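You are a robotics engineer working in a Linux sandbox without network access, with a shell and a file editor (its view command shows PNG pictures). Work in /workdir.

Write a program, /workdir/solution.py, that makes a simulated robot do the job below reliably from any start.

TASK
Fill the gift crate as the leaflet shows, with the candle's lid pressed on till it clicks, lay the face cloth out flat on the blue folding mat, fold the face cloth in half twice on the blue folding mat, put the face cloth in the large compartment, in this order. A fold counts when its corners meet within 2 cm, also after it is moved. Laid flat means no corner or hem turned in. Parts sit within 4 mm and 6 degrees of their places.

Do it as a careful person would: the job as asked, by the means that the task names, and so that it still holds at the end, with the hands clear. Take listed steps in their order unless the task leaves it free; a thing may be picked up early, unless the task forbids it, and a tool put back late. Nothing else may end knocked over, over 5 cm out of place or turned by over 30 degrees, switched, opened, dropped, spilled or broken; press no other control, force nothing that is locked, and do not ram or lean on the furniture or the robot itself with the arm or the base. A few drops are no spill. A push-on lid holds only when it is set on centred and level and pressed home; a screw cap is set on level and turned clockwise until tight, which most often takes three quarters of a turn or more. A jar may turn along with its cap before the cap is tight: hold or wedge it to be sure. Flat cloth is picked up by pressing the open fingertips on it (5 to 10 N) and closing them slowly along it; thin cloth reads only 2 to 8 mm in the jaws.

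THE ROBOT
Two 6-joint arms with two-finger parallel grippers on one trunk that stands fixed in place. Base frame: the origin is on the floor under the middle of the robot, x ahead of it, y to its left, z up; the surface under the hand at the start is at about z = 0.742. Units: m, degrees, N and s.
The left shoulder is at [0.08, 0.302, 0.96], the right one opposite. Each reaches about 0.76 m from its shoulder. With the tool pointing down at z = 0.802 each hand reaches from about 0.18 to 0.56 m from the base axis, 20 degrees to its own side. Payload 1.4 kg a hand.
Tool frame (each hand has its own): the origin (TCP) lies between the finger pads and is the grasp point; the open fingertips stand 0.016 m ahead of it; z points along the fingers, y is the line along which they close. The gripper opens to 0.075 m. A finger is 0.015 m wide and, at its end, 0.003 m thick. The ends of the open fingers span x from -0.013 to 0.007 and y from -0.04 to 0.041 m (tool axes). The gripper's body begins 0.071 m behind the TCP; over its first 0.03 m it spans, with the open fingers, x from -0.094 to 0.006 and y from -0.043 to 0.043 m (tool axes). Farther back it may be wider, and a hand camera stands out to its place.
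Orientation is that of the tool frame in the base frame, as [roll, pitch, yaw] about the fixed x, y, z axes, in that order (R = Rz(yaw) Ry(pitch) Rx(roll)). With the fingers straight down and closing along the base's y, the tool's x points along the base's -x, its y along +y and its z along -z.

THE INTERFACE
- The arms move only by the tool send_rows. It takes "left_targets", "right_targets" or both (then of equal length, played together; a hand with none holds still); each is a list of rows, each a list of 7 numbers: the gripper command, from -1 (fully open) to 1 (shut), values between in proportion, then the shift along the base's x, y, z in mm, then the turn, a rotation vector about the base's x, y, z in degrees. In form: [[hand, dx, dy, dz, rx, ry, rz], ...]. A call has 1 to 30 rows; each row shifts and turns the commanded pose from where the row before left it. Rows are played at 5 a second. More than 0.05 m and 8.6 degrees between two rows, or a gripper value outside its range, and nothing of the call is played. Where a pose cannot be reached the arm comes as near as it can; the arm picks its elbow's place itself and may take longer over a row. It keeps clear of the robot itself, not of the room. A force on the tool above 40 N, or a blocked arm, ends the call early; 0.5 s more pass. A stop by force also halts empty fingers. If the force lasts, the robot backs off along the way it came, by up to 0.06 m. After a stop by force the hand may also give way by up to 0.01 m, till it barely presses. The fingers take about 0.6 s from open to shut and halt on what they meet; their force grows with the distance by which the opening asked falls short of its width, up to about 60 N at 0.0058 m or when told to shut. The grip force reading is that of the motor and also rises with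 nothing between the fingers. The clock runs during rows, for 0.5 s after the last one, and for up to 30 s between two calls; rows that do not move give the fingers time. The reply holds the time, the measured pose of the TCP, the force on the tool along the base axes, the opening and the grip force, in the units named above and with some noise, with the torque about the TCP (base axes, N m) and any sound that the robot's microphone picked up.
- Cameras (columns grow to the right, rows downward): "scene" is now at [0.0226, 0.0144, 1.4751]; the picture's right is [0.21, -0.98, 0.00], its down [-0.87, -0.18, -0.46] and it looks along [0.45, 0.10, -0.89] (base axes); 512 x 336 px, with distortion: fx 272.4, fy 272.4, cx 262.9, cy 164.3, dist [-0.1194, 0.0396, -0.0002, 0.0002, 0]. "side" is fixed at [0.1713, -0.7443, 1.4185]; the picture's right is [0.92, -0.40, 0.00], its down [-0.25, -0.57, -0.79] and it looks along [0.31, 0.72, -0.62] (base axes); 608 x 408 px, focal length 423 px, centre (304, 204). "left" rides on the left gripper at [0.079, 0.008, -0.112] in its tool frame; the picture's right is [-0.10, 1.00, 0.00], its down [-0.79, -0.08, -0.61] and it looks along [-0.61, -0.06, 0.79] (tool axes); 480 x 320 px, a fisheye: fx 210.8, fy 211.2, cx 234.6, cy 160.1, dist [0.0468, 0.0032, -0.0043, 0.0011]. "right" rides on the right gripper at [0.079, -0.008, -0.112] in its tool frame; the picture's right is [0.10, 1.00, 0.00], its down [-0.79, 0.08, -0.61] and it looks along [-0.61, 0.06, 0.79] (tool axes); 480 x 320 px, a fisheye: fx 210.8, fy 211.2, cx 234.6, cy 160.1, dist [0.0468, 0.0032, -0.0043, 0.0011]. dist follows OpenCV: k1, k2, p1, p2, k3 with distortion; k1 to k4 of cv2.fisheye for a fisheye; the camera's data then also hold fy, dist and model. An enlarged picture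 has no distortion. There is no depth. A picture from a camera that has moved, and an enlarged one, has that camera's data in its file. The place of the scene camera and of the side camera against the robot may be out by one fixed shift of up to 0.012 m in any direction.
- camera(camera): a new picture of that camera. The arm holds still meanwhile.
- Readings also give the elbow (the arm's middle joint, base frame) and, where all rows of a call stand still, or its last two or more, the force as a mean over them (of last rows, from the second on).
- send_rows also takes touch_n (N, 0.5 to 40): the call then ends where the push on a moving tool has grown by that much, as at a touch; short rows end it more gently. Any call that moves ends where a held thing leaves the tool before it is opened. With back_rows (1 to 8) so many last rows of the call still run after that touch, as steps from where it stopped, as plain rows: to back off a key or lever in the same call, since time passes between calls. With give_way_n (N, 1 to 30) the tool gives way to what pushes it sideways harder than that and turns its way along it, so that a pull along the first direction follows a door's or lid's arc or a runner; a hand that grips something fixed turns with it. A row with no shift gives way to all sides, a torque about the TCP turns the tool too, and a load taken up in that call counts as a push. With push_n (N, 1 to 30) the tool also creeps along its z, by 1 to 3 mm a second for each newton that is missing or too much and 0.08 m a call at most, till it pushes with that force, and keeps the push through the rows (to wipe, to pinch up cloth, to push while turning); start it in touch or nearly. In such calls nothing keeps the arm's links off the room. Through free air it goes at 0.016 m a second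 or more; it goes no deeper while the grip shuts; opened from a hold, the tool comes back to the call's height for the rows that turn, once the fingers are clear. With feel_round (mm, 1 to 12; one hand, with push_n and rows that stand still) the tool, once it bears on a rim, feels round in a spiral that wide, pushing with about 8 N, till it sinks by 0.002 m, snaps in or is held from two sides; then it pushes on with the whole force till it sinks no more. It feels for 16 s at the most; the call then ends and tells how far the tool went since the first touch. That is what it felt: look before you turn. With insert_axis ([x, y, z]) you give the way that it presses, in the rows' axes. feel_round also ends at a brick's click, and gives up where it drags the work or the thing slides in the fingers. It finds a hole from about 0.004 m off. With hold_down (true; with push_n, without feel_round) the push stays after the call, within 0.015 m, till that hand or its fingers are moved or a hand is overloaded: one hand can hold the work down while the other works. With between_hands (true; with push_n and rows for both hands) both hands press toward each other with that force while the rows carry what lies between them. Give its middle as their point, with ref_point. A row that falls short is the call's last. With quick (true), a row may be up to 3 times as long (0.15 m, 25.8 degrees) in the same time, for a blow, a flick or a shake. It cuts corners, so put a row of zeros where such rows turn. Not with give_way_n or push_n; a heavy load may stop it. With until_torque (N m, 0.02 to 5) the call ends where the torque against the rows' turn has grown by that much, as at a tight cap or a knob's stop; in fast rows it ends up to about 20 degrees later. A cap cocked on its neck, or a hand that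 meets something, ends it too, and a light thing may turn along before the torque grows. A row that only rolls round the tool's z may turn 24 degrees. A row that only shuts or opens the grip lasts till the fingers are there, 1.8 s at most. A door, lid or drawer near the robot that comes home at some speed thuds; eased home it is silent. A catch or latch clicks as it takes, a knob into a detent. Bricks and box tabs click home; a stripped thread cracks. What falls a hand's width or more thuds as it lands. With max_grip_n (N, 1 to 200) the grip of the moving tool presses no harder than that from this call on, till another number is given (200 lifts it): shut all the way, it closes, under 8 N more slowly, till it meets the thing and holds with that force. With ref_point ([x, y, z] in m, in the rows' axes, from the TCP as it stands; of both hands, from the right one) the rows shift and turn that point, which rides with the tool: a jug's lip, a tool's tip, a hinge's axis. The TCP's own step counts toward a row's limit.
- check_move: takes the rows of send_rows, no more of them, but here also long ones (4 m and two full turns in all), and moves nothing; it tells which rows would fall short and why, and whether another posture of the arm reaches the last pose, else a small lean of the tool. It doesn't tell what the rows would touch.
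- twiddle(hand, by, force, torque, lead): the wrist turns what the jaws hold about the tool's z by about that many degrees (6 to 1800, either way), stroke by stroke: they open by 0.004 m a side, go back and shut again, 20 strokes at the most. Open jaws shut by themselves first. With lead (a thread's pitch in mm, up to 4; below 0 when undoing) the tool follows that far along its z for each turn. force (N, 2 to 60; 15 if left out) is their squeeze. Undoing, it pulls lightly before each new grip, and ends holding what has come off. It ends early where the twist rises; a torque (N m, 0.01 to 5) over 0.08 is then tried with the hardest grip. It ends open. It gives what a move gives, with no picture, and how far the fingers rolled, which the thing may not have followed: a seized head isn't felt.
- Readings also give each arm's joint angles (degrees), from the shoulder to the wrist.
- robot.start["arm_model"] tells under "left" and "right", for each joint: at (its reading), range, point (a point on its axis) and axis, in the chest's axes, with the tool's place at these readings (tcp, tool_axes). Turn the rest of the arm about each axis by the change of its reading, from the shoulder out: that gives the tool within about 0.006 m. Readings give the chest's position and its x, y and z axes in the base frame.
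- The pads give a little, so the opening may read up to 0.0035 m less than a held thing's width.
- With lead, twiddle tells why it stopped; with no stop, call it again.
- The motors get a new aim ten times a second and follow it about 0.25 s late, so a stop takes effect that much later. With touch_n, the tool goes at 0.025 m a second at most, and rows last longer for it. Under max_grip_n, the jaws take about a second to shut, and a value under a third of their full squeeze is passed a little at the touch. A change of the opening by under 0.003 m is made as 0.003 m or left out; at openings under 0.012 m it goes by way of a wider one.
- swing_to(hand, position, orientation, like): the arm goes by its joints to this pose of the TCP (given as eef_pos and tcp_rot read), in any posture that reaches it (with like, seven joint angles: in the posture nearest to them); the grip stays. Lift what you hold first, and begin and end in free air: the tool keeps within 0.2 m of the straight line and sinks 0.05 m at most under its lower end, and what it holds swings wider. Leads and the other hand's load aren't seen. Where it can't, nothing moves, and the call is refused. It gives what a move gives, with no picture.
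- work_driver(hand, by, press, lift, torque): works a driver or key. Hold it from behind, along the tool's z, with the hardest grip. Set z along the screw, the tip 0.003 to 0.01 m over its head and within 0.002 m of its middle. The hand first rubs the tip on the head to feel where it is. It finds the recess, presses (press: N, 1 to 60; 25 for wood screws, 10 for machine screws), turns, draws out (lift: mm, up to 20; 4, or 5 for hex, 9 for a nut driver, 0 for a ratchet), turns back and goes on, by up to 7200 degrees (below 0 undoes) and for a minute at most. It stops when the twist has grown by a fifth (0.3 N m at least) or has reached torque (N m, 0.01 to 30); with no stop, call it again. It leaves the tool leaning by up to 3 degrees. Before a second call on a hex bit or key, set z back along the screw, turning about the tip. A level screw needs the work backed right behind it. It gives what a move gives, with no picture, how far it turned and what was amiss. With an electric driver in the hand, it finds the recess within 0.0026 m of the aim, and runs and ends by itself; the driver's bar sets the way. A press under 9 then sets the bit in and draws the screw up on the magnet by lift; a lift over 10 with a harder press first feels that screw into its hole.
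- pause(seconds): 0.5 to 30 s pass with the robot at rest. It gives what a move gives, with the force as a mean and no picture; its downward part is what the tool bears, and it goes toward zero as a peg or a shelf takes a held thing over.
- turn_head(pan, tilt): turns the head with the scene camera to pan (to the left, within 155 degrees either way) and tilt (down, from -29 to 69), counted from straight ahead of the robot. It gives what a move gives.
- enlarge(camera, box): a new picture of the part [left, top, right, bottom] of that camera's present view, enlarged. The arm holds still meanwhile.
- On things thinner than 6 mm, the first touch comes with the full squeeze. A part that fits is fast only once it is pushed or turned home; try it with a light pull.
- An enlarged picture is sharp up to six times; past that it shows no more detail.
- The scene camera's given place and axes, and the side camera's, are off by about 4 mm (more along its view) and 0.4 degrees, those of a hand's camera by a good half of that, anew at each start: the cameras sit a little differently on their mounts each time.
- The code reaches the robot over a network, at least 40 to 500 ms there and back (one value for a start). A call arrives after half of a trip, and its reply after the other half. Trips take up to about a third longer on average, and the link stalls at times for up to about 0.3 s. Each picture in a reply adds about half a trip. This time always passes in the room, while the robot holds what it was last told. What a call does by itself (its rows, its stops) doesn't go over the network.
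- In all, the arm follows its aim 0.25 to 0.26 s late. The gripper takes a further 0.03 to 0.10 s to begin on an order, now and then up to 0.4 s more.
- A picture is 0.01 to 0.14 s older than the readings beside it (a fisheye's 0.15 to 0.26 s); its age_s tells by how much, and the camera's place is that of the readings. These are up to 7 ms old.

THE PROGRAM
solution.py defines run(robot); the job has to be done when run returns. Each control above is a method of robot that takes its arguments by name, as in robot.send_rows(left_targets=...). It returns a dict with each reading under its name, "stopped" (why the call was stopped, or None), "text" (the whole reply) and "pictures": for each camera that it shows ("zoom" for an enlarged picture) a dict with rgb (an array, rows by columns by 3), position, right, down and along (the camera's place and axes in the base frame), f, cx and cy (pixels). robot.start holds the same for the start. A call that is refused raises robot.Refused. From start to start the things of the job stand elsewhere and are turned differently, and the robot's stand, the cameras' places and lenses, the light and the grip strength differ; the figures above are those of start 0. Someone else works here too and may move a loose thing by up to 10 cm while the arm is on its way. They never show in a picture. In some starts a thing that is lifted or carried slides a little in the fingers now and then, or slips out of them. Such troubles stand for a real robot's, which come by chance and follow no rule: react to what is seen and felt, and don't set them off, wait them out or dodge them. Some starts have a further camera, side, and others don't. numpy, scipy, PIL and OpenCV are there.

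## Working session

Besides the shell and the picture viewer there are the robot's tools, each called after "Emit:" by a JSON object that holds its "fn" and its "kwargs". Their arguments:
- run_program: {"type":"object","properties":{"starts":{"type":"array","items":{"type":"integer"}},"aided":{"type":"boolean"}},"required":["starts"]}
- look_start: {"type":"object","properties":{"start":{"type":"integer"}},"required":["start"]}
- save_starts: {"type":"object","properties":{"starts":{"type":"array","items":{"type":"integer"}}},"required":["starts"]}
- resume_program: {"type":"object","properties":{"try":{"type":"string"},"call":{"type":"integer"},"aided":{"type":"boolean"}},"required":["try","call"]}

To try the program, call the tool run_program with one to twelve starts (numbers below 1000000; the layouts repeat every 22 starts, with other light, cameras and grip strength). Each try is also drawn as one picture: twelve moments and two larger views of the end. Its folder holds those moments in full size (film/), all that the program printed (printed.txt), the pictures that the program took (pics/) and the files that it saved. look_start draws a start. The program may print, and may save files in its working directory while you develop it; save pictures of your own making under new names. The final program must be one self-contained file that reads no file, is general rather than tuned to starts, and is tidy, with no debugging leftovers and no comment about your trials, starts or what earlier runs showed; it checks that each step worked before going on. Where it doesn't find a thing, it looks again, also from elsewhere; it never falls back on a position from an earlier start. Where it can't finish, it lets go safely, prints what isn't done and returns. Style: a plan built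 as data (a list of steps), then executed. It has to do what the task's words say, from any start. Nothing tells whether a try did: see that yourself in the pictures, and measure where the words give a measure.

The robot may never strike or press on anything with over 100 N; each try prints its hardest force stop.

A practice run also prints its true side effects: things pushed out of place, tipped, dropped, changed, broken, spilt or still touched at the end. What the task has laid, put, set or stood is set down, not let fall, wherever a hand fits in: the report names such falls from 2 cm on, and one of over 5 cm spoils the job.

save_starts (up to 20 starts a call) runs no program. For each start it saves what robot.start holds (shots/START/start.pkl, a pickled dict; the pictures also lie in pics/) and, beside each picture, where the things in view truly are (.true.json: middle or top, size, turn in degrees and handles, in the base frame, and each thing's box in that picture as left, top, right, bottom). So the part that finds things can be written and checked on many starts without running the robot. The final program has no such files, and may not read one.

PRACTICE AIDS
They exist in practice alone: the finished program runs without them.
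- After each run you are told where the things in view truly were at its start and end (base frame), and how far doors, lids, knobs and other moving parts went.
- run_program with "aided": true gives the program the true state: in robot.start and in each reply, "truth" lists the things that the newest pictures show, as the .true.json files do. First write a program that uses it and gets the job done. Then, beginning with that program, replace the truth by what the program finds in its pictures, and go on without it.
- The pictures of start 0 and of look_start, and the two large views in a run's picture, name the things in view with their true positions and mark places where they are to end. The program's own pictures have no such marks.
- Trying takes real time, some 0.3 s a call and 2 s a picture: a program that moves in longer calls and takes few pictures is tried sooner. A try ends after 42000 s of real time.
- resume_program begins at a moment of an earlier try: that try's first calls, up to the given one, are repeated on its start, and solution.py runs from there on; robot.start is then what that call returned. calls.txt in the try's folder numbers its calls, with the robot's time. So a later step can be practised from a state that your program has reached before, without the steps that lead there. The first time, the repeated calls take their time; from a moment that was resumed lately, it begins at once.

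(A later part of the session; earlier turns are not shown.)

View /workdir/runs/052_start1069/film.png

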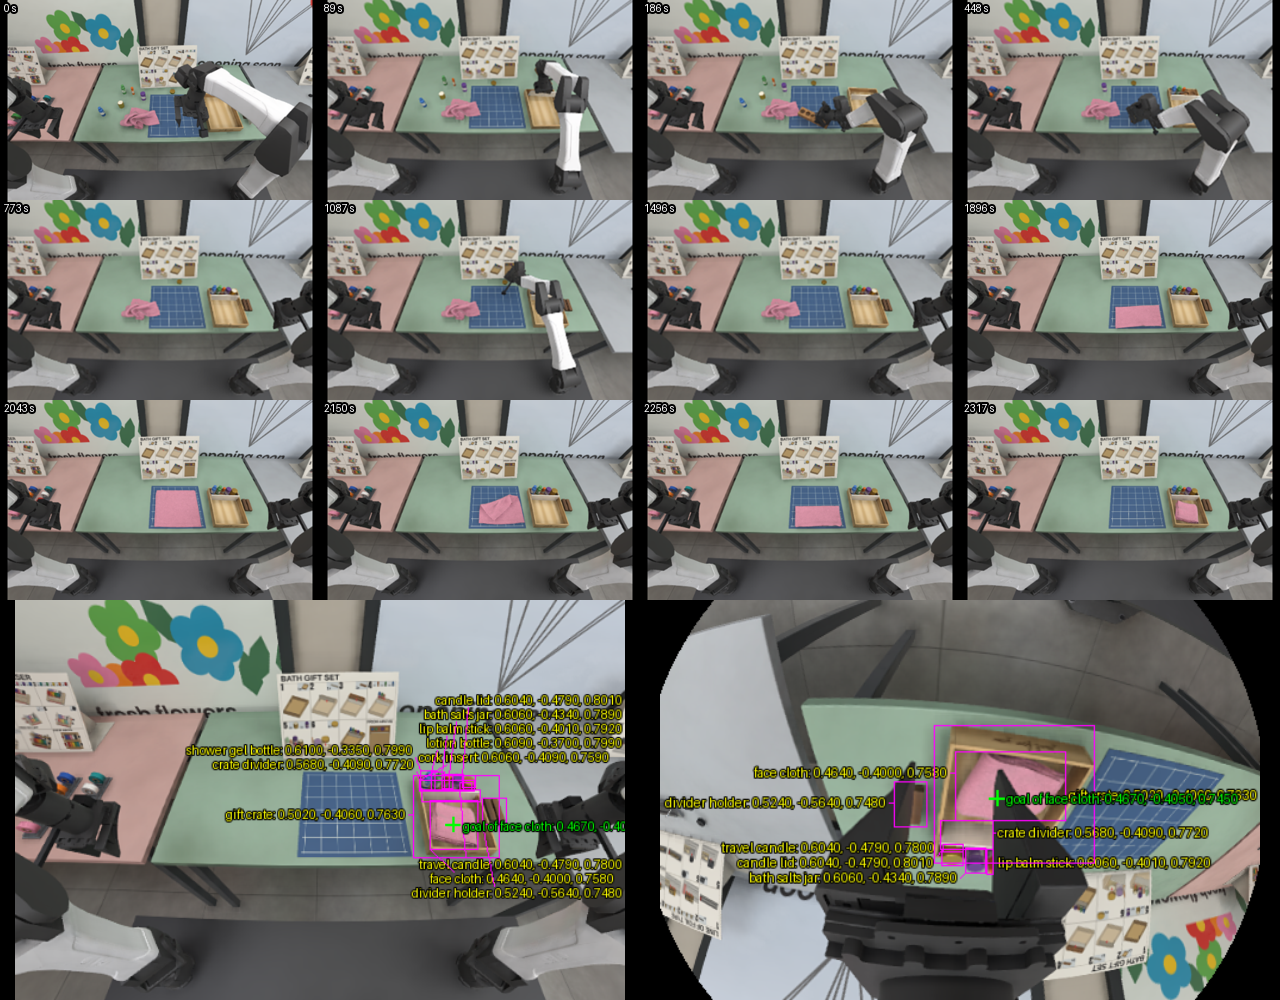

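View /workdir/runs/052_start1063/film.png

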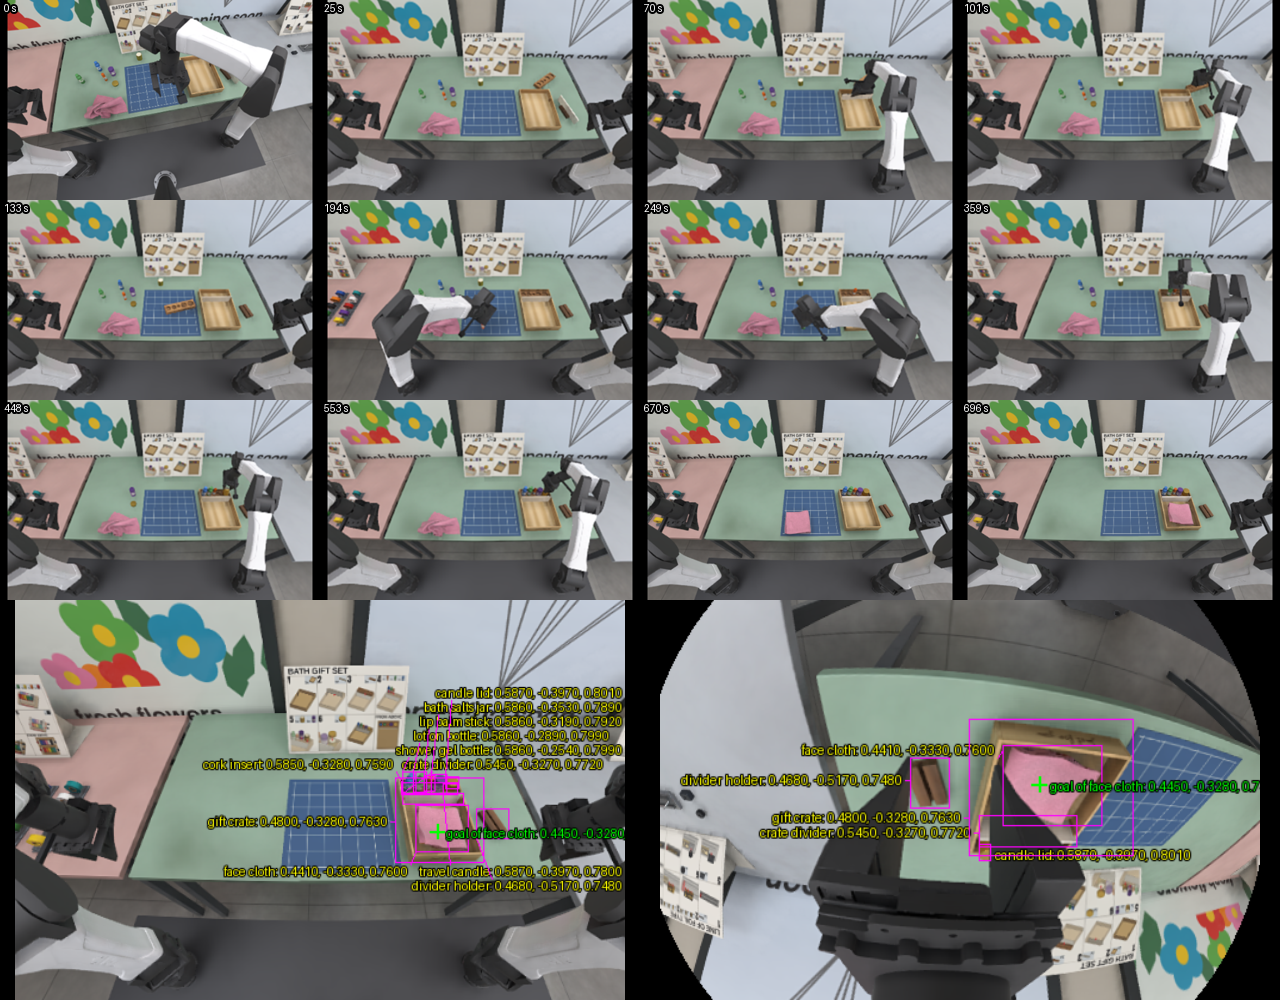

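```bash
cd /workdir
cat src/g_crate.py; cat dev/showp.py; ls runs/052_start1063/pics | tail -8
```

```text
# ---------------------------------------------------------------- filling the crate

@dataclass
class Fit:
    """Where a part belongs in its host's frame, how deep its seat is, how the hand may be tilted, the way in,
    and the force in newtons that presses it home.

    Each point of the way says how far the part's low edge is ahead of the side of the mouth and how deep in it,
    in millimetres, and the part's slant and yaw in degrees. The low edge dips in short of that side and is pushed
    against it, which the soft wrist allows; then the part is brought level.
    """
    host: str
    place: Pose
    depth: float
    tilts: tuple
    way: tuple
    force: float = 8


FITS = {
    "divider": Fit("crate", level((0.066, 0, CRATE_FLOOR), 90), 0.040, (-20, 30),
                   ((-2, 6, 5, 0), (6, 7, 5, 0), (6, 9, 1.5, 0), (6, 10, -1, 0),
                    (6, 11, -1.5, 1.2), (6, 12, -2, -1.2), (3, 15, -1, 0))),
    "insert": Fit("crate", level((0.1022, 0, CRATE_FLOOR), -90), 0.040, (0, 45),
                  ((-4, 6, 5, 0), (4, 7, 5, 0), (4, 9, 1.5, 0), (3, 13, -1, 0))),
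    "lid": Fit("candle", Pose((0, 0, 0.0365)), 0.0075, (15, 35), ((-3, 3.5, -12, 0), (1, 4.5, -12, 0), (2, 4.5, -4, 0), (1, 5.5, 0, 0)), 28),
    **{name: Fit("insert", Pose((x / 1000, 0, 0.012)), 0.014, (30, 40),
                 ((-0.15 * radius, 3.5, 18, 0), (2, 5.5, 18, 0), (3, 5.5, 18, 0), (3, 8, 0, 0)), 28 if name == "candle" else 8)
       for name, (x, radius) in HOLES.items()}}

GRIP_FORCE = 40
CRATE_LEEWAY = 0.043


class Packer:
    """Puts the parts in their places. The right hand seats them; what it can't take as it lies goes by way of the mat."""

    def __init__(self, bench):
        self.bench, self.rig, self.parts = bench, bench.rig, bench.parts
        self.presses = self.slides = self.failures = 0
        self.crate_spot = self.carry = None

    def pack(self, name):
        part, trouble = self.parts[name], None
        self.crate_spot = self.crate_spot or self.parts["crate"].pose
        self.rig.snapped, self.presses, self.slides, self.failures = False, 0, 0, 0
        for _ in range(20):
            try:
                if trouble:
                    self.recover(part)
                trouble = None
                if not self.is_home(part):
                    self.advance(part)
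                if self.is_home(part):
                    part.seated_in = self.parts[FITS[name].host]
                    if part.round:
                        part.pose = self.goal(part).at_height(part.pose.p[2])
                    return
            except Failed as failure:
                trouble, self.failures = failure, self.failures + 1
                print(f"{name}: {trouble}")
        raise trouble or Failed(f"the {name} does not sit in its place")

    def recover(self, part):
        """After a mishap: frees the hands and finds everything anew. A candle that no longer sits ready for its lid is seated again."""
        bench, crate, host = self.bench, self.parts["crate"], self.parts[FITS[part.name].host]
        self.free_hands()
        bench.find(crate)
        bench.survey(crate, part)
        bench.find(part, self.goal(part), mistrust=0.04 * min(self.failures - 1, 4))
        if host.round and norm(part.pose.p - host.pose.p) > 0.06:
            bench.find(host)
            host.seated_in = None
            self.pack(host.name)

    def goal(self, part):
        fit = FITS[part.name]
        return self.parts[fit.host].pose @ fit.place

    def entering(self, part, goal, onward, ahead, dip, slant, yaw=0):
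        """The part's pose at a point of its way into the goal."""
        fit = FITS[part.name]
        turn = about(UP, yaw) @ about(np.cross(UP, onward), slant)
        edge = onward * part.half[0] * np.sign(fit.way[0][2])
        return Pose(goal.p + (fit.depth - dip / 1000) * UP + ahead / 1000 * onward + edge - turn @ edge, turn @ goal.R)

    def entries(self, part, goal):
        """The part's poses right over the goal, ready to enter it with one or the other end first."""
        ways = [self.parts["crate"].pose.R[:, 0]] * 2 if part.round else [goal.R[:, 0], -goal.R[:, 0]]
        return stack([self.entering(part, goal, onward, 0, -10, FITS[part.name].way[0][2]) for onward in ways])

    def is_home(self, part):
        off, top = self.goal(part).inv() @ part.pose, 2 * part.middle
        if part.name == "lid":
            return self.rig.snapped and norm(off.p) < 0.009 and (off.lean < 3.5 or self.presses > 2)
        turn = 0 if part.round else abs(wrap(off.yaw, 180 if part.name == "divider" else 360))
        return norm(off(top) - top) < 0.0045 and abs(off.p[2]) < 0.0035 and max(off.lean, turn) < 4

    def stages(self, part):
        """Poses on a free spot of the mat that both hands reach well."""
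        mat, things = self.bench.mat, self.bench.things(part)
        spots = mat([(x, y, 0) for x in np.arange(-0.11, 0.1, 0.02) for y in np.arange(-0.1, 0.1, 0.02)])
        room = np.min([thing.distance(spots + 0.01 * UP) for thing in things], 0)
        spot = spots[np.argmin(norm(spots[:, :2] - (0.37, 0)) - 3 * np.minimum(room, 0.11))]
        poses = [level(spot, yaw) for yaw in ([0] if part.round else range(0, 360, 60))]
        if part.round and part.fallen:
            poses += [part.resting(spot, pose.R) for pose in resting_poses(part, True)[::4]]
        return poses

    def advance(self, part):
        """Takes the part one stretch toward its place, or first slides what is out of reach nearer."""
        bench, fit, crate = self.bench, FITS[part.name], self.parts["crate"]
        off = self.goal(part).inv() @ part.pose
        entered = part.round and norm(off.p[:2]) < 0.005 and off.p[2] < 0.7 * fit.depth
        # the candle and its lid sit so tight that pulling them out again would take the insert along
        if entered and (self.presses < 2 or part.name == "candle") or self.rig.snapped and norm(off.p) < 0.015:
            self.press(part)
            return
        planner = Planner(part, bench.arms, bench.things(part), self.failures)
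        if self.slide(crate, partial(self.cost_with_crate_at, part)):
            return
        if not (part.fallen and part.round) and self.slide(part, planner.cost_to_take):
            return
        if part.fallen and not part.round:
            self.stand_up(part, planner.hand_over())
            return
        goal = self.goal(part)
        carry = self.carry = planner.carry(goal, self.entries(part, goal), fit.tilts, self.stages(part))
        if carry is None:
            self.drag(part)
            return
        self.pick(part, carry)
        self.presses = 0
        if carry.final:
            self.seat(carry.arm, self.parts[fit.host].pose.inv() @ carry.place)
        else:
            self.set_down(carry.arm, carry.place)
        self.failures = 0

    def cost_with_crate_at(self, part, pose):
        """How hard it is to seat the part with the crate at this pose. At full stretch a hand presses outward as well as down."""
        crate, arm = self.parts["crate"], self.bench.arms["right"]
        moved, candle = pose.p - self.crate_spot.p, pose @ FITS["insert"].place @ FITS["candle"].place
        if norm(moved) > CRATE_LEEWAY and pose is not crate.pose:
            return np.inf
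        cost = pose.angle_to(crate.pose) / 3 + 200 * max(0, moved[1]) + 300 * max(0, norm((candle.p - arm.chain.base)[:2]) - 0.535)
        if part.name == "divider":
            goal = pose @ FITS[part.name].place
            cost += Planner(part, self.bench.arms, []).rate("right", goal, self.entries(part, goal))[0].min()
        return cost

    def approach(self, arm, part, grip, width):
        """Brings the hand over the grip and finds the part anew with the hand's own camera."""
        tool = part.pose @ grip
        centres, radii, _ = HAND_BALLS[arm.hand]
        rise = part.pose(part.hull)[:, 2].max() + 0.015 - (tool(centres)[:, 2] - radii).min()
        self.bench.hover(arm, tool.raised(max(rise, 0.03)), width)
        hull, things = part.pose(part.hull), self.bench.things(part)
        view = self.rig.look(arm.hand, hull if part.round else None, 0.02)
        hidden = np.any([thing.blocks(thing.pose, hull, view.pose.p) for thing in things], 0).mean() > 0.75
        askew = np.abs(part.pose.R[2]).max() < 0.998
        leeway = doubt(4, 4 if part.round or askew else 2, 3 if askew else 0.3, 2 * part.shows_yaw(part.pose))
        if not self.bench.accept(part, track(view, part, part.pose, leeway, things)) and not hidden:
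            # a picture from the head leaves open how far along its line of sight a part lies
            view, ray = self.rig.look(arm.hand), unit(part.pose(part.middle) - self.rig.head.pose.p)
            guesses = [part.pose.shifted(0.01 * step * ray) for step in range(-4, 6)]
            self.bench.accept(part, best_of(track(view, part, guess, leeway, things) for guess in guesses), SURE)
            raise Failed(f"the {part.name} is no longer where it was")
        tool = part.pose @ grip
        self.rig.guide(arm, [tool.raised(max(rise - 0.01, 0.02)), tool], ease=3)
        if norm(arm.pose.p - tool.p) > 0.007:
            raise Failed(f"the hand did not get to the {part.name}")

    def slide(self, part, cost_at):
        """Draws the part over the table with shut fingertips, if that brings it into easier reach."""
        mat = Part("mat", "mat", [box(*1000 * MAT_HALF, (-5, 0))], pose=self.bench.mat)
        plan = plan_slide(part, self.bench.arms, self.bench.things(part) + [mat], cost_at, 3 * max(0.3, 1 + self.slides - self.failures))
        if plan is None:
            return False
        self.slides += 1
        arm, tool, shift, end = plan
        self.approach(arm, part, part.pose.inv() @ tool, 0.0)
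        tool, way, steps = arm.aim, unit(shift), np.arange(0.003, 0.03, 0.001)
        gaps = hand_clearance(arm, stack([tool.shifted((step - 0.003) * way) for step in steps]), 0, [part])[0]
        bearing_down = tool.raised(-hooks_of(part)[2])
        drawn = bearing_down.shifted(shift + steps[np.argmax(gaps <= 0)] * way)
        self.rig.guide(arm, [bearing_down, drawn], 0.03 if part.round else 0.07, rows=2)
        short, eased = np.clip((drawn.p - arm.pose.p) @ way, 0, 0.015), drawn.shifted(-0.006 * way)
        self.rig.guide(arm, [drawn.shifted(short * way)] * 2 + [eased, eased.at_height(tool.p[2] + 0.035)], 0.07, rows=2)
        likely, other = (part.pose, end) if part.round else (end, part.pose)
        self.bench.settle(part, likely)
        self.bench.find(part, other)
        return True

    def drag(self, part):
        """Shuts the jaws on a fallen part, even askew, and drags it toward the free spot of the mat; failing that, slides it nearer."""
        plan = part.round and plan_drag(part, self.bench.arms, self.bench.things(part), self.stages(part)[0].p)
        if not plan:
            shoulders = np.array([arm.chain.base for arm in self.bench.arms.values()])
            if self.slide(part, lambda pose: 400 * norm(pose(part.middle) - shoulders).min()):
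                return
            raise Failed(f"there is no way to take the {part.name} as it lies")
        arm, width, tool, shift = plan
        self.approach(arm, part, part.pose.inv() @ tool, width)
        self.rig.grip({arm.hand: 0.0}, max_grip_n=GRIP_FORCE)
        self.rig.guide(arm, [arm.aim.raised(0.003), arm.aim.shifted(shift + 0.003 * UP)], 0.07, ease=2)
        self.rig.grip({arm.hand: width})
        self.rig.guide(arm, arm.aim.raised(0.05))
        self.bench.settle(part, part.pose.shifted(shift))
        self.bench.find(part)

    def stand_up(self, part, carries):
        """Takes up the fallen divider or insert, passes it to the other hand in the air, and stands it on the mat."""
        if carries is None:
            raise Failed(f"there is no way to take the {part.name} as it lies")
        bench, (giving, taking) = self.bench, carries
        giver, taker = giving.arm, taking.arm
        self.carry = replace(giving, place=Pose(R=about(EX, roll_of(part))))
        self.pick(part, replace(giving, grip=giving.grip.shifted(-0.003 * part.pose.R[2])))
        bench.hover(giver, giving.place @ giver.held.inv())
        self.measure_load(giver, self.rig.look(giver.hand), 3, slack=3)
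        self.rig.guide(giver, giving.place @ giver.held.inv(), ease=2)
        part.pose = giver.pose @ giver.held
        tool = part.pose @ taking.grip
        bench.travel({giver.hand: giver.aim, taker.hand: tool.shifted(-0.06 * tool.R[:, 2])}, {taker.hand: min(taking.hold.width + 0.039, FULL_OPENING)})
        self.rig.guide(taker, tool, ease=3)
        self.seize(part, taking)
        self.carry, giver.load = taking, None
        self.rig.grip({giver.hand: FULL_OPENING})
        self.rig.guide(giver, giver.aim.shifted(-0.05 * giver.aim.R[:, 2]))
        bench.travel({taker.hand: taker.aim})
        self.put_aside(taker)
        bench.find(part)

    def pick(self, part, carry):
        self.approach(carry.arm, part, carry.grip, carry.hold.width + carry.hold.spare)
        self.seize(part, carry)

    def seize(self, part, carry):
        arm, hold = carry.arm, carry.hold
        self.rig.grip({arm.hand: 0.0}, max_grip_n=GRIP_FORCE)
        widest = 2 * part.half[0] if part.round else hold.width
        if not max(hold.width - 0.008, 0.0015) < arm.opening < widest + 0.004:
            raise Failed(f"the jaws did not close on the {part.name}")
        # the jaws centre the part and turn it square to themselves
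        slack = (part.pose @ carry.grip).twist_to(arm.pose) * (1, 0, 1, 0, 1, 0)
        arm.load, arm.held = part, carry.grip.nudged(slack).inv()

    def measure_load(self, arm, view, leeway, slack=0.8, aloft=True):
        """Finds how the load truly lies in the jaws. It can slide along the pads and turn about their normal, aloft even by much."""
        part, axes = arm.load, arm.pose.R
        if arm.opening < 0.0015:
            raise Failed(f"the {part.name} has slipped out of the jaws")
        guess = arm.pose @ arm.held
        swing = np.r_[np.cross(axes[:, 1], guess(part.middle) - arm.pose.p), axes[:, 1]] * np.radians(1)
        freedoms = np.array([np.r_[axes[:, 0], 0, 0, 0] / 1000, np.r_[axes[:, 2], 0, 0, 0] / 1000, swing])
        slack = doubt(slack, slack, 0.6 * slack, 0 if part.round else slack)

        def fitted(sizes, sag=0, turn=0):
            start = displaced(part, guess, np.r_[-sag * axes[2, ::2], turn] @ freedoms)
            return track(view, part, start, freedoms.T @ np.diag(np.square(sizes)) @ freedoms + slack, self.bench.things())

        near, far = fitted(np.multiply(leeway, (1, 1, 1.5))), fitted(np.minimum(np.multiply(leeway, (3, 3, 9)), 9))
        if aloft and leeway and max(near.quality, far.quality) < (0.63 if part.round else 0.56):
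            far = best_of(fitted((3, 3, 5), sag, turn) for sag in (0, 9, 18) for turn in range(-24, 25, 12))
        sighting = far if far.quality > near.quality + 0.12 else near
        if sighting.quality > 0.4:
            arm.held = arm.pose.inv() @ sighting.pose
        part.pose = arm.pose @ arm.held

    def sight(self, arm, place, leeway, host=None, aloft=True):
        """Measures the load in the jaws, and the host under it. Returns whether the host is where it was."""
        part, things, found = arm.load, self.bench.things(), True
        hull = (arm.pose @ arm.held)(part.hull)
        around = place.p + np.array([(x, y, 0.012) for x in (-0.025, 0.025) for y in (-0.045, 0.045)])
        view = self.rig.look(arm.hand, np.r_[hull, around] if part.round else None, 0.01)
        edge_on = part.name == "divider"
        self.measure_load(arm, view, 0 if edge_on else leeway, aloft=aloft)
        if host:
            uncertainty = doubt(1.5 * leeway, 0.75 * leeway, 0.2, 0 if host.round else leeway / 2)
            sighting = track(view, host, host.pose, uncertainty, things)
            if sighting.quality < SURE:
                farther = track(view, host, host.pose, uncertainty + doubt(5, 0, 2 * host.round, 0), things)
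                sighting = farther if farther.quality > max(sighting.quality, LIKELY) + 0.12 else sighting
            found = sighting.quality > LIKELY
            if found:
                crate = self.parts["crate"]
                self.bench.settle(crate, crate.pose.shifted(sighting.pose.p - host.pose.p))
                self.bench.settle(host, sighting.pose)
        if edge_on:
            view = self.rig.look("scene", np.r_[hull, place(part.hull)], 0.04)
            if host and found:
                view.pose = host.pose @ track(view, host, host.pose, doubt(2, 0, 0, 0.5), things).pose.inv() @ view.pose
            self.measure_load(arm, view, max(leeway, 1.5), 0.3 if host else 1.5, aloft)
        return found

    def set_down(self, arm, place):
        self.bench.hover(arm, place.raised(0.02) @ arm.held.inv())
        self.sight(arm, place, 1.5)
        self.rig.guide(arm, [place.raised(height) @ arm.held.inv() for height in (0.012, -0.0005)], 0.05, ease=2)
        self.let_go(arm)

    def let_go(self, arm):
        """Opens the jaws as far as there is room, and rises clear of what they held."""
        part, tool = arm.load, arm.pose
        part.pose, arm.load = tool @ arm.held, None
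        widths = np.minimum(arm.opening + np.array([0.016, 0.012, 0.009, 0.006]), FULL_OPENING)
        things = self.bench.things() if part.holes else self.bench.things(part)
        room = hand_clearance(arm, stack([tool] * len(widths)), widths, things)[0]
        self.rig.grip({arm.hand: widths[np.argmax(np.minimum(room, 0.001))]})
        self.rig.guide(arm, tool.raised(part.pose(part.hull)[:, 2].max() + 0.01 - tool(TIP)[2]))

    def free_hands(self):
        """Sets down what is still held, and lifts both hands clear."""
        self.rig.call("pause", seconds=0.5)
        for arm in self.bench.arms.values():
            if arm.load and arm.opening < 0.0015:
                arm.load.pose, arm.load = None, None
            if not arm.load and arm.width == 0:
                self.rig.grip({arm.hand: min(arm.opening + 0.012, FULL_OPENING)})
            if arm.pose.p[2] < 0.88:
                self.rig.move({arm.hand: arm.aim.raised(0.88 - arm.pose.p[2])}, 0.12)
            self.rig.take_bearings(arm)
        for arm in self.bench.arms.values():
            if arm.load:
                self.put_aside(arm)

    def put_aside(self, arm):
        """Sets the load down on the free spot of the mat, the same way up as it was to be carried."""
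        spot = self.stages(arm.load)[0].p
        places = stack([arm.load.resting(spot, about(UP, yaw) @ self.carry.place.R) for yaw in range(0, 360, 10)])
        costs = awkwardness(arm, places @ arm.held.inv(), arm.opening + 0.016, self.bench.things(arm.load), 0.02)
        self.set_down(arm, places[costs.argmin()])

    def seat(self, arm, place):
        """Lines the load up by eye over its place in the host's frame, and works it in from a slant."""
        part, fit, rig = arm.load, FITS[arm.load.name], self.rig
        host, rear = self.parts[fit.host], self.parts["crate"].pose.R[:, 0]
        onward = rear if part.round else (host.pose @ place).R[:, 0] * (1 if arm.held.R[0, 0] > 0 else -1)
        back, _, slant, _ = fit.way[0]

        def tool(*point):
            return self.entering(part, host.pose @ place, onward, *point) @ arm.held.inv()

        def sunk():
            self.sight(arm, host.pose @ place, 1 if part.round else 2, None if host.round else host, aloft=False)
            off = (host.pose @ place).inv() @ part.pose
            high = off.p[2] + (0 if part.round else np.abs(off.R[2, :2]) @ part.half[:2])
            return (fit.depth - high) * (norm(off.p[:2]) < 0.008)

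        self.bench.hover(arm, tool(back, -18, slant))
        if not self.sight(arm, host.pose @ place, 2, host):
            raise Failed(f"the {host.name} is no longer where it was")
        for attempt in range(6):
            last = stack([tool(0, 1000 * fit.depth - 3, 0)])
            if arm.margin(last)[0] < 0.3 or np.min(hand_clearance(arm, last, arm.opening, self.bench.things(part))) < -0.0035:
                raise Failed(f"the {part.name} has shifted too far in the jaws")
            aside = 0.0004 * attempt * direction(137 * attempt)
            for _ in range(3):
                rig.guide(arm, tool(back, -5, slant).shifted(aside), 0.06, ease=3)
                rig.come_to_rest(arm)
                self.sight(arm, host.pose @ place, 0.7, host)
                if norm((part.pose.p - tool(back, -5, slant)(arm.held.p) - aside)[:2]) < 0.0015:
                    break
            rig.guide(arm, [tool(*point).shifted(aside) for point in fit.way], 0.04, rows=2, rest=1)
            if sunk() > (0.002 if host.round else 0.003):
                bias = (0.0005 * onward + 0.0012 * rear) * (not host.round)
                rig.guide(arm, tool(0, 1000 * fit.depth + 1.5, 0).shifted(bias), 0.05, ease=2)
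                if sunk() > max(fit.depth - 0.006, 0.003):
                    break
            rig.guide(arm, arm.aim.raised(tool(0, -10, 0).p[2] - arm.aim.p[2]), 0.08, ease=2)
            self.sight(arm, host.pose @ place, 2, host)
        else:
            raise Failed(f"the {part.name} did not go in")
        self.let_go(arm)
        if host.round:
            self.press(part)
        else:
            self.inspect(part)

    def press(self, part):
        """Presses on the part's top with shut fingertips, toward its high side."""
        arm = self.bench.arms["right"]
        top = part.pose(2 * part.middle) - 0.07 * at_height(part.pose.R[:, 2], 0)
        out = bearing(top - arm.chain.base)
        axes = [attitude(out, tilt, roll) for tilt in range(10, 41, 5) for roll in range(-90, 91, 30)]
        tools = stack([Pose(top - R @ TIP, R) for R in axes])
        things = self.bench.things(part, self.parts["candle"])
        tool = tools[np.argmin(awkwardness(arm, tools.raised(-0.008), 0, things, 0.03) + 20 * tools.R[:, 2, 2])]
        self.approach(arm, part, part.pose.inv() @ tool, 0.0)
        force, (way, share) = FITS[part.name].force + 2 * min(self.presses, 2), arm.way_to_press()
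        self.rig.play({arm.hand: []}, 20, push_n=share * force, insert_axis=way.tolist())
        self.presses += 1
        # the command has crept far along the way and must come back along it, or the fingertips drag the part aside
        self.rig.play({arm.hand: [arm.command.shifted(-back * way) for back in np.linspace(0, 0.025 + 0.002 * force, 6)[1:]]})
        self.rig.take_bearings(arm)
        self.inspect(part)

    def review(self, part):
        """Finds how the part and all that it sits in truly lie; returns whether the part shows."""
        guesses, lean = [level(at_height(part.pose.p, TABLE_Z), part.pose.yaw)], 0
        if part.name in FITS:
            self.review(self.parts[FITS[part.name].host])
            goal = self.goal(part)
            guesses, lean = ([guesses[0].at_height(goal.p[2])], 0) if part.seated_in else ([goal, part.pose], 1.5)
        if part.round and part.seated_in:
            return True
        return self.bench.accept(part, self.bench.close_look(part, guesses, doubt(2.5, lean, lean, 0 if part.round else 1)))

    def inspect(self, part):
        self.bench.travel({})
        if not self.review(part):
            raise Failed(f"the {part.name} is not seen in its place")

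    def confirm(self):
        """Checks that all that was packed still shows in its place."""
        crate, things = self.parts["crate"], self.bench.things()
        self.bench.find(crate)
        view = self.rig.look("scene", crate.pose(crate.hull), 0.035)
        astray = [part.name for part in map(self.parts.get, FITS) if track(view, part, part.pose, doubt(1.5, 1.5, 1, 0), things).quality < 0.33]
        if astray:
            raise Failed("out of place: " + ", ".join(astray))
# showp.py cols scale 050_1055:330-420  (pictures from pics/ of self-contained runs)
import sys,glob,os,re; sys.path.insert(0,'/workdir/dev')
import numpy as np, cv2
def sheet(ims,out,cols,w=512,h=340):
    M=np.zeros((h*((len(ims)+cols-1)//cols),w*cols,3),np.uint8)
    for k,(n,im) in enumerate(ims):
        s=min(w/im.shape[1],h/im.shape[0]); im=cv2.resize(im,(int(im.shape[1]*s),int(im.shape[0]*s)),interpolation=cv2.INTER_AREA if s<1 else cv2.INTER_CUBIC)
        cv2.putText(im,str(n),(3,14),0,.5,(255,255,255),3);cv2.putText(im,str(n),(3,14),0,.5,(0,0,255),1)
        M[k//cols*h:k//cols*h+im.shape[0],k%cols*w:k%cols*w+im.shape[1]]=im
    cv2.imwrite(out,M)
cols=int(sys.argv[1]); sc=float(sys.argv[2]); ims=[]
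for a in sys.argv[3:]:
    d,sel=a.split(':'); fs=sorted((int(os.path.basename(f).split('_')[0]),f) for f in glob.glob('/workdir/runs/'+d.replace('_','_start')+'/pics/*.png'))
    for part in sel.split(','):
        x=[int(v) for v in part.split('-')]
        ims+=[(f'{d[4:]} #{n}',cv2.imread(f)) for n,f in fs if x[0]<=n<=x[-1]]
sheet(ims,'/workdir/view/a.png',cols,int(512*sc),int(340*sc)); print(len(ims))
475_scene.json
475_scene.png
476_zoom.json
476_zoom.png
477_zoom.json
477_zoom.png
478_zoom.json
478_zoom.png
```

```bash
cd /workdir && head -c 600 runs/052_start1069/calls.txt; echo; awk 'NR>400' runs/052_start1069/calls.txt | cut -c1-70 | awk '{k=$0; gsub(/^[0-9]+/,"",k); print}' | grep -n "" | sed -n '1~6p' | head -100 | cut -d: -f2- | paste - - | cut -c1-160
```

```text
1 2.6 s send_rows
2 3.8 s turn_head
3 4.0 s camera
4 4.3 s enlarge
5 8.2 s send_rows
6 8.3 s camera
7 8.6 s camera
8 11.6 s send_rows
9 11.7 s camera
10 12.0 s camera
11 14.8 s send_rows
12 14.9 s camera
13 15.2 s camera
14 18.4 s send_rows
15 18.5 s camera
16 18.8 s camera
17 22.1 s send_rows
18 22.2 s camera
19 22.5 s camera
20 26.3 s send_rows
21 26.4 s enlarge
22 26.7 s enlarge
23 26.9 s enlarge
24 35.4 s send_rows
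25 35.5 s camera
26 37.7 s send_rows
27 39.7 s send_rows
28 42.2 s send_rows
29 44.0 s send_rows
30 44.2 s enlarge
31 49.0 s send_rows
32 49.1 s camera
33 51.1 s send_rows
34 53
401 673.6 s send_rows	407 683.0 s swing_to
413 688.2 s enlarge	419 706.6 s send_rows
425 718.5 s enlarge	431 730.3 s enlarge
437 748.2 s pause	443 750.3 s enlarge
449 768.2 s send_rows	455 780.2 s enlarge
461 791.5 s enlarge	467 809.6 s pause
473 811.8 s enlarge	479 829.8 s send_rows
485 841.8 s enlarge	491 851.4 s enlarge
497 871.1 s send_rows	503 883.1 s enlarge
509 903.0 s send_rows	515 918.4 s send_rows
521 935.8 s send_rows	527 952.7 s send_rows
533 965.4 s send_rows	539 984.3 s send_rows
545 998.7 s send_rows	551 1015.0 s send_rows
557 1031.8 s send_rows	563 1049.4 s enlarge
569 1068.3 s send_rows	575 1079.7 s enlarge
581 1098.7 s send_rows	587 1112.8 s send_rows
593 1129.5 s send_rows	599 1146.2 s send_rows
605 1162.9 s enlarge	611 1181.5 s send_rows
617 1192.8 s enlarge	623 1213.0 s send_rows
629 1228.9 s send_rows	635 1246.8 s send_rows
641 1265.0 s send_rows	647 1282.3 s enlarge
653 1302.5 s send_rows	659 1315.3 s enlarge
665 1335.5 s send_rows	671 1351.7 s send_rows
677 1366.7 s enlarge	683 1387.3 s send_rows
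689 1398.9 s enlarge	695 1418.5 s send_rows
701 1434.2 s send_rows	707 1450.6 s send_rows
713 1467.7 s send_rows	719 1485.1 s enlarge
725 1504.5 s send_rows	731 1516.1 s enlarge
737 1536.0 s send_rows	743 1551.8 s send_rows
749 1569.2 s send_rows	755 1587.4 s send_rows
761 1605.1 s enlarge	767 1624.4 s send_rows
773 1635.7 s enlarge	779 1655.7 s send_rows
785 1670.4 s send_rows	791 1686.7 s send_rows
797 1701.4 s enlarge	803 1712.3 s send_rows
809 1725.2 s send_rows	815 1734.8 s send_rows
821 1741.0 s enlarge	827 1748.8 s send_rows
833 1763.6 s send_rows	839 1771.9 s send_rows
845 1776.6 s enlarge	851 1778.2 s enlarge
857 1785.6 s enlarge	863 1796.7 s enlarge
869 1804.9 s enlarge	875 1813.7 s enlarge
881 1827.1 s enlarge	887 1834.9 s send_rows
893 1842.6 s send_rows	899 1860.8 s send_rows
905 1871.5 s camera	911 1884.3 s camera
917 1895.9 s send_rows	923 1898.2 s camera
929 1912.2 s send_rows	935 1928.8 s enlarge
941 1941.3 s send_rows	947 1965.4 s send_rows
953 1973.4 s swing_to	959 1986.8 s camera
965 1995.3 s send_rows	971 2010.0 s send_rows
977 2020.5 s camera	983 2035.7 s send_rows
989 2043.4 s enlarge	995 2058.7 s send_rows
```

```bash
cd /workdir && ls runs/052_start1069/pics/*.png | wc -l; ls runs/052_start1069/pics/*.png | tail -3; python3 dev/showp.py 8 .39 052_1069:405-500
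```

```text
439
runs/052_start1069/pics/990_left.png
runs/052_start1069/pics/991_right.png
runs/052_start1069/pics/999_zoom.png
39
```

View /workdir/view/a.png

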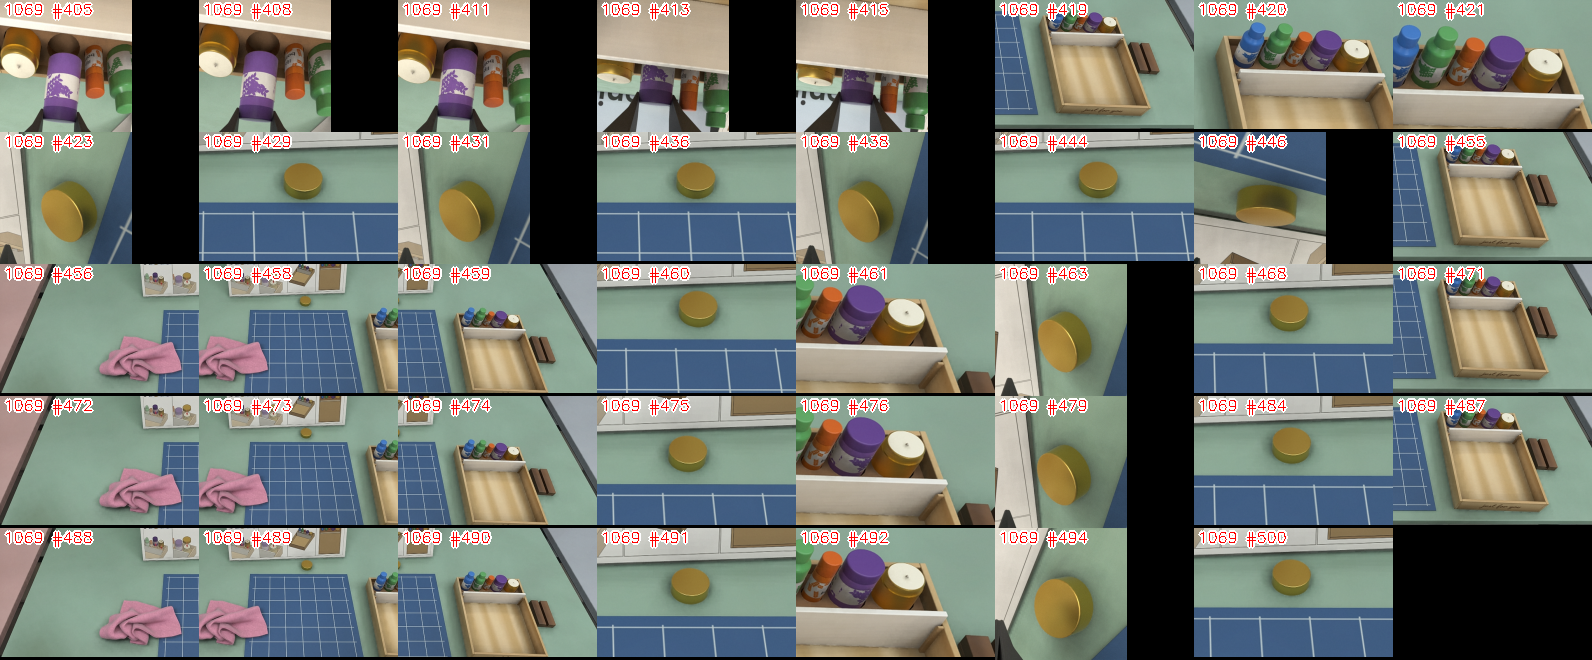

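```bash
cd /workdir && python3 dev/showp.py 10 .31 052_1069:500-860; cat src/e_plan.py | sed -n '/^def hooks_of/,/^def plan_drag/p'; sed -n '/^HOOKS/,/^$/p' src/e_plan.py
```

```text
110
def hooks_of(part):
    """A fallen divider or insert is pushed by one of its ends, a fallen round part is drawn by its upper side."""
    if not part.fallen:
        return HOOKS.get(part.name, ([], 0, 0))
    if not part.round:
        return [part.middle + side * 0.106 * EX for side in (-1, 1)], 0.12, 0.004
    top = part.half[0] * unit(at_height(part.pose.R[2], 0))
    return [part.middle * along + about(UP, turn) @ top for along in (1, 0.5, 1.5) for turn in (-45, 0, 45)], 0.06, 0.008


def roll_of(part):
    """By how many degrees, in quarter turns, the part has rolled over about its length."""
    return 90 * round(np.degrees(np.arctan2(*part.pose.R[2, 1:])) / 90)


def end_holds(part, roll):
    """Holds from above near the ends of a long box that has rolled over so far."""
    turn = about(EX, -roll)
    top, width = Pose(part.middle + turn[:, 2] * part.half, turn), 2000 * abs(turn[:, 1] @ part.half)
    holds = [hold_at((x, 0, -deep), heading, tilt, width, spare, ((abs(x) - 55) / 20) ** 2 + (6 - deep) / 5 + (20 - spare) / 4)
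             for x in (-80, -65, -50, -35, 35, 50, 65, 80) for deep in (4, 11) for heading in (0, 180)
             for tilt in range(-10, 61, 10) for spare in (12, 20)]
    return [replace(hold, tool=top @ hold.tool) for hold in holds]


FACE_HOLDS = [hold_at((x, 0, 34), 0, tilt, 6, 22, ((x + 35) / 15) ** 2) for x in range(-50, 41, 15) for tilt in range(-40, 51, 10)]


def lowest_tip(tool, width):
    return tool(TIP)[2] - abs(tool.R[2, 1]) * width / 2


def holds_of(part):
    """The ways to hold the part, and the turns that leave it looking the same."""
    tilts = range(-10, 71, 5)
    if part.round:
        tilts = range(-175, 181, 5) if part.fallen else tilts
        holds = [hold_at((0, 0, z), 0, tilt, width, 16, cost) for z, width, cost in GRIPS[part.name] for tilt in tilts]
        return holds, range(0, 360, 10)
    if part.fallen:
        holds = end_holds(part, roll_of(part))
        return [hold for hold in holds if lowest_tip(part.pose @ hold.tool, hold.width + hold.spare) > TABLE_Z - 0.003], (0,)
    if part.name == "divider":
        return FACE_HOLDS, (0, 180)
    webs, tilts = ((-56.4, 12, 1.5), (-8, 32, 0), (46.4, 11, 1)), np.r_[0:30:5, 30:56:2.5]
    return ([hold_at((x, 0, 16), heading, tilt, width, 14, cost)
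             for x, width, cost in webs for heading in (-90, 90) for tilt in tilts[tilts <= 45]]
            + [hold_at((x, 0, 12), heading, tilt, 52, 18, (x / 70) ** 2)
               for x in range(-75, 76, 25) for heading in (0, 180) for tilt in tilts]), (0,)


@dataclass
class Carry:
    """One carry of a part: the arm, its hold, the tool's pose in the part's frame, and where the part goes."""
    arm: Arm
    hold: Hold
    grip: Pose
    place: Pose
    final: bool


class Planner:
    """Rates the ways to take and place one part among the other things. After failed tries it favours other holds."""

    def __init__(self, part, arms, things, failures=0):
        self.part, self.arms, self.things = part, arms, things
        holds, turns = holds_of(part)
        centres, radii, _ = HAND_BALLS["right"]
        self.holds = [hold for hold in holds if (part.distance(part.pose(hold.tool(centres))) > radii)[centres[:, 2] < -0.07].all()]
        self.grips = (stack([level((0, 0, 0), turn) for turn in turns] * len(self.holds))
                      @ stack([hold.tool for hold in self.holds for _ in turns]))
        self.tilts = np.array([hold.tilt for hold in self.holds])
        self.widths, self.spares, self.costs = np.repeat(
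            [(hold.width, hold.spare, hold.cost / 2) for hold in self.holds], len(turns), 0).T
        self.costs += np.clip(failures - 1, 0, 3) * (np.random.default_rng(failures).random(len(self.costs)) < 0.93)

    def rate(self, hand, pose, entries=None):
        """For each hold, the least cost and the grip that has it, with the part at the pose.

        A pose in a seat comes with the two poses from which the part enters it, with one or the other end first.
        """
        even = np.abs((pose @ self.grips).R[:, 2, 1]) < (0.12 if self.part.round else 0.7)
        arm, grips, widths, costs = self.arms[hand], self.grips[even], self.widths[even], np.where(even, self.costs, np.inf)
        if entries is None:
            costs[even] += awkwardness(arm, pose @ grips, widths + self.spares[even], self.things, 0.02)
        else:
            tools = entries[np.int_(grips.R[:, 0, 0] <= 0)] @ grips
            costs[even] += (awkwardness(arm, pose @ grips, widths + 0.004, self.things, 0)
                            + awkwardness(arm, tools, widths, self.things, 0.012) + np.clip(14 - arm.margin(tools), 0, 9) / 2)
        costs = costs.reshape(len(self.holds), -1)
        return costs.min(1), self.grips[np.arange(len(costs)) * costs.shape[1] + costs.argmin(1)]

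    def cost_to_take(self, pose):
        return min(self.rate(hand, pose)[0].min() for hand in HANDS)

    def carry(self, goal, entries, tilts, stages):
        """The first carry on the cheapest way to the goal, or None.

        The part may be retaken at the stages; its last hold should be tilted within the given span.
        """
        poses = [self.part.pose] + stages
        rated = [{hand: self.rate(hand, pose) for hand in HANDS} for pose in poses]
        seat = self.rate("right", goal, entries)
        seat[0][:] += 2 * np.abs(self.tilts - np.clip(self.tilts, *tilts))
        best = [(np.inf, None)] * len(poses)
        for i in list(range(len(poses))) * 2 + [0]:
            ends = [(hand, poses[j], rated[j][hand], best[j][0] + 2)
                    for j in range(1, len(poses)) for hand in HANDS if j != i]
            for hand, pose, (costs, grips), onward in [("right", goal, seat, 0.0)] + ends:
                totals = rated[i][hand][0] + costs + onward
                k = totals.argmin()
                if totals[k] < best[i][0]:
                    grip = rated[i][hand][1][k]
                    place = pose @ grips[k] @ grip.inv()
                    best[i] = totals[k], Carry(self.arms[hand], self.holds[k], grip, place, pose is goal)
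        return best[0][1]

    def hand_over(self):
        """The carry that takes the fallen part up, and the one with which the other hand takes it over from its top; or None."""
        part, rolled = self.part, roll_of(self.part)
        holds = [hold for hold in end_holds(part, 0) if hold.cost < 1.5 and hold.spare > 0.015] if part.holes else [
            replace(hold, tool=level((0, 0, 0), turn) @ hold.tool) for hold in FACE_HOLDS if hold.cost < 1.5 for turn in (0, 180)]
        grips = stack([hold.tool for hold in holds])
        turns = [about(EX, rolled * share) for share in (0.22, 0.5, 0.78)]
        if abs(rolled) > 90:
            turns = [about(EY, pitch) @ about(EX, roll) for pitch in (-35, 0, 35) for roll in (-90, 90)]
        places = stack([Pose((x, 0, 0.88), about(UP, yaw) @ turn) for x in (0.36, 0.42) for yaw in range(0, 360, 20) for turn in turns])
        best, least = None, np.inf
        for giver, taker in (self.arms.values(), reversed(self.arms.values())):
            taking, edge_grips = self.rate(giver.hand, part.pose)
            receiving = np.array([awkwardness(taker, places @ hold.tool, 0.04, [], 0.04) + hold.cost for hold in holds])
            for i in np.argsort(taking)[:20]:
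                gaps = hand_gaps({giver.hand: stack([edge_grips[i]]), taker.hand: grips})
                costs = (taking[i] + awkwardness(giver, places @ edge_grips[i], FULL_OPENING, [], 0.04) + receiving
                         + np.where(gaps > 0.055, 0, np.inf)[:, None])
                j, k = np.unravel_index(costs.argmin(), costs.shape)
                if costs[j, k] < least:
                    least, best = costs[j, k], (Carry(giver, self.holds[i], edge_grips[i], places[k], False),
                                                Carry(taker, holds[j], grips[j], Pose(), False))
        return best


def trail(part, hook, shift):
    """The poses that the part slides through when its hook is drawn by the shift. Wedged in a hole, it turns little."""
    pose, inertia = part.pose, (part.half[0] ** 2 + part.half[1] ** 2) * (1.5 if part.holes else 0.25)
    for _ in range(12):
        lever = at_height(pose(hook) - pose(part.middle), 0) * (not part.round)
        turn = np.cross(lever, shift / 12) / (inertia + lever @ lever)
        pose = Pose(pose.p + shift / 12 + lever - rotation(turn) @ lever, rotation(turn) @ pose.R)
        yield pose


def least_room(part, things):
    """How near the part may come to the things as it is slid: hardly nearer than it is, if they are close already."""
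    gap = gaps_to(things, part.pose(part.hull), 0).min()
    return min(0.006, gap - 0.001, 1.5 * gap)


def plan_slide(part, arms, things, cost_at, gain):
    """The arm, first tool pose, shift and end of a slide that lowers cost_at by at least the gain, or None."""
    hooks, farthest, down = hooks_of(part)
    arm = min(arms.values(), key=lambda arm: norm(part.pose.p - arm.chain.base))
    room, best, least = least_room(part, things), None, cost_at(part.pose) - gain
    for hook in hooks if least > 2 else []:
        out = bearing(part.pose(hook) - arm.chain.base)
        tools = stack([fingertips_at(part.pose(hook), out, tilt, roll)
                       for tilt in np.arange(0, 76, 2.5) for roll in (-110, -90, -65, -45, 0, 45, 65, 90, 110)])
        first = awkwardness(arm, tools, 0, things, 0.03)
        tools, first = tools[first < np.inf], first[first < np.inf]
        lever = at_height(part.pose(hook) - part.pose(part.middle), 0)
        ways = [-unit(lever)] if part.fallen and not part.round else [
            way for way in map(direction, range(90, 271, 18)) if part.name != "crate" or way @ unit(lever) > 0.92]
        for way in ways if len(first) else []:
            # the fingertips slip over a round part as they draw it, so they had best begin at its trailing side
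            slipping = part.round * 200 * max(0, way @ lever + 0.012)
            for step, pose in enumerate(trail(part, hook, farthest * way), 1):
                if gaps_to(things, pose(part.hull), 0).min() < room:
                    break
                if step % 3 == 0:
                    shift = way * farthest * step / 12
                    costs = first + sum(awkwardness(arm, tools.shifted(shift * s - down / 2 * UP), 0, things, 0) for s in (0.5, 1))
                    total = costs.min() / 6 + step / 12 + slipping + cost_at(pose)
                    if total < least:
                        best, least = (arm, tools[costs.argmin()], shift, pose), total
    return best


def plan_drag(part, arms, things, spot):
HOOKS = {"crate": ([(-0.106, 0, 0.030), (-0.106, 0.075, 0.030)], 0.042, 0.0),
         "insert": ([(x / 1000, 0, 0.020) for x, radius in HOLES.values() if radius > 12], 0.12, 0.0),
         "lid": (np.array([(8, 0, 13), (2, 12, 13), (2, -12, 13), (0, 0, 13), (-8, 0, 13), (-14, 0, 13)]) / 1000, 0.06, 0.012)}
```

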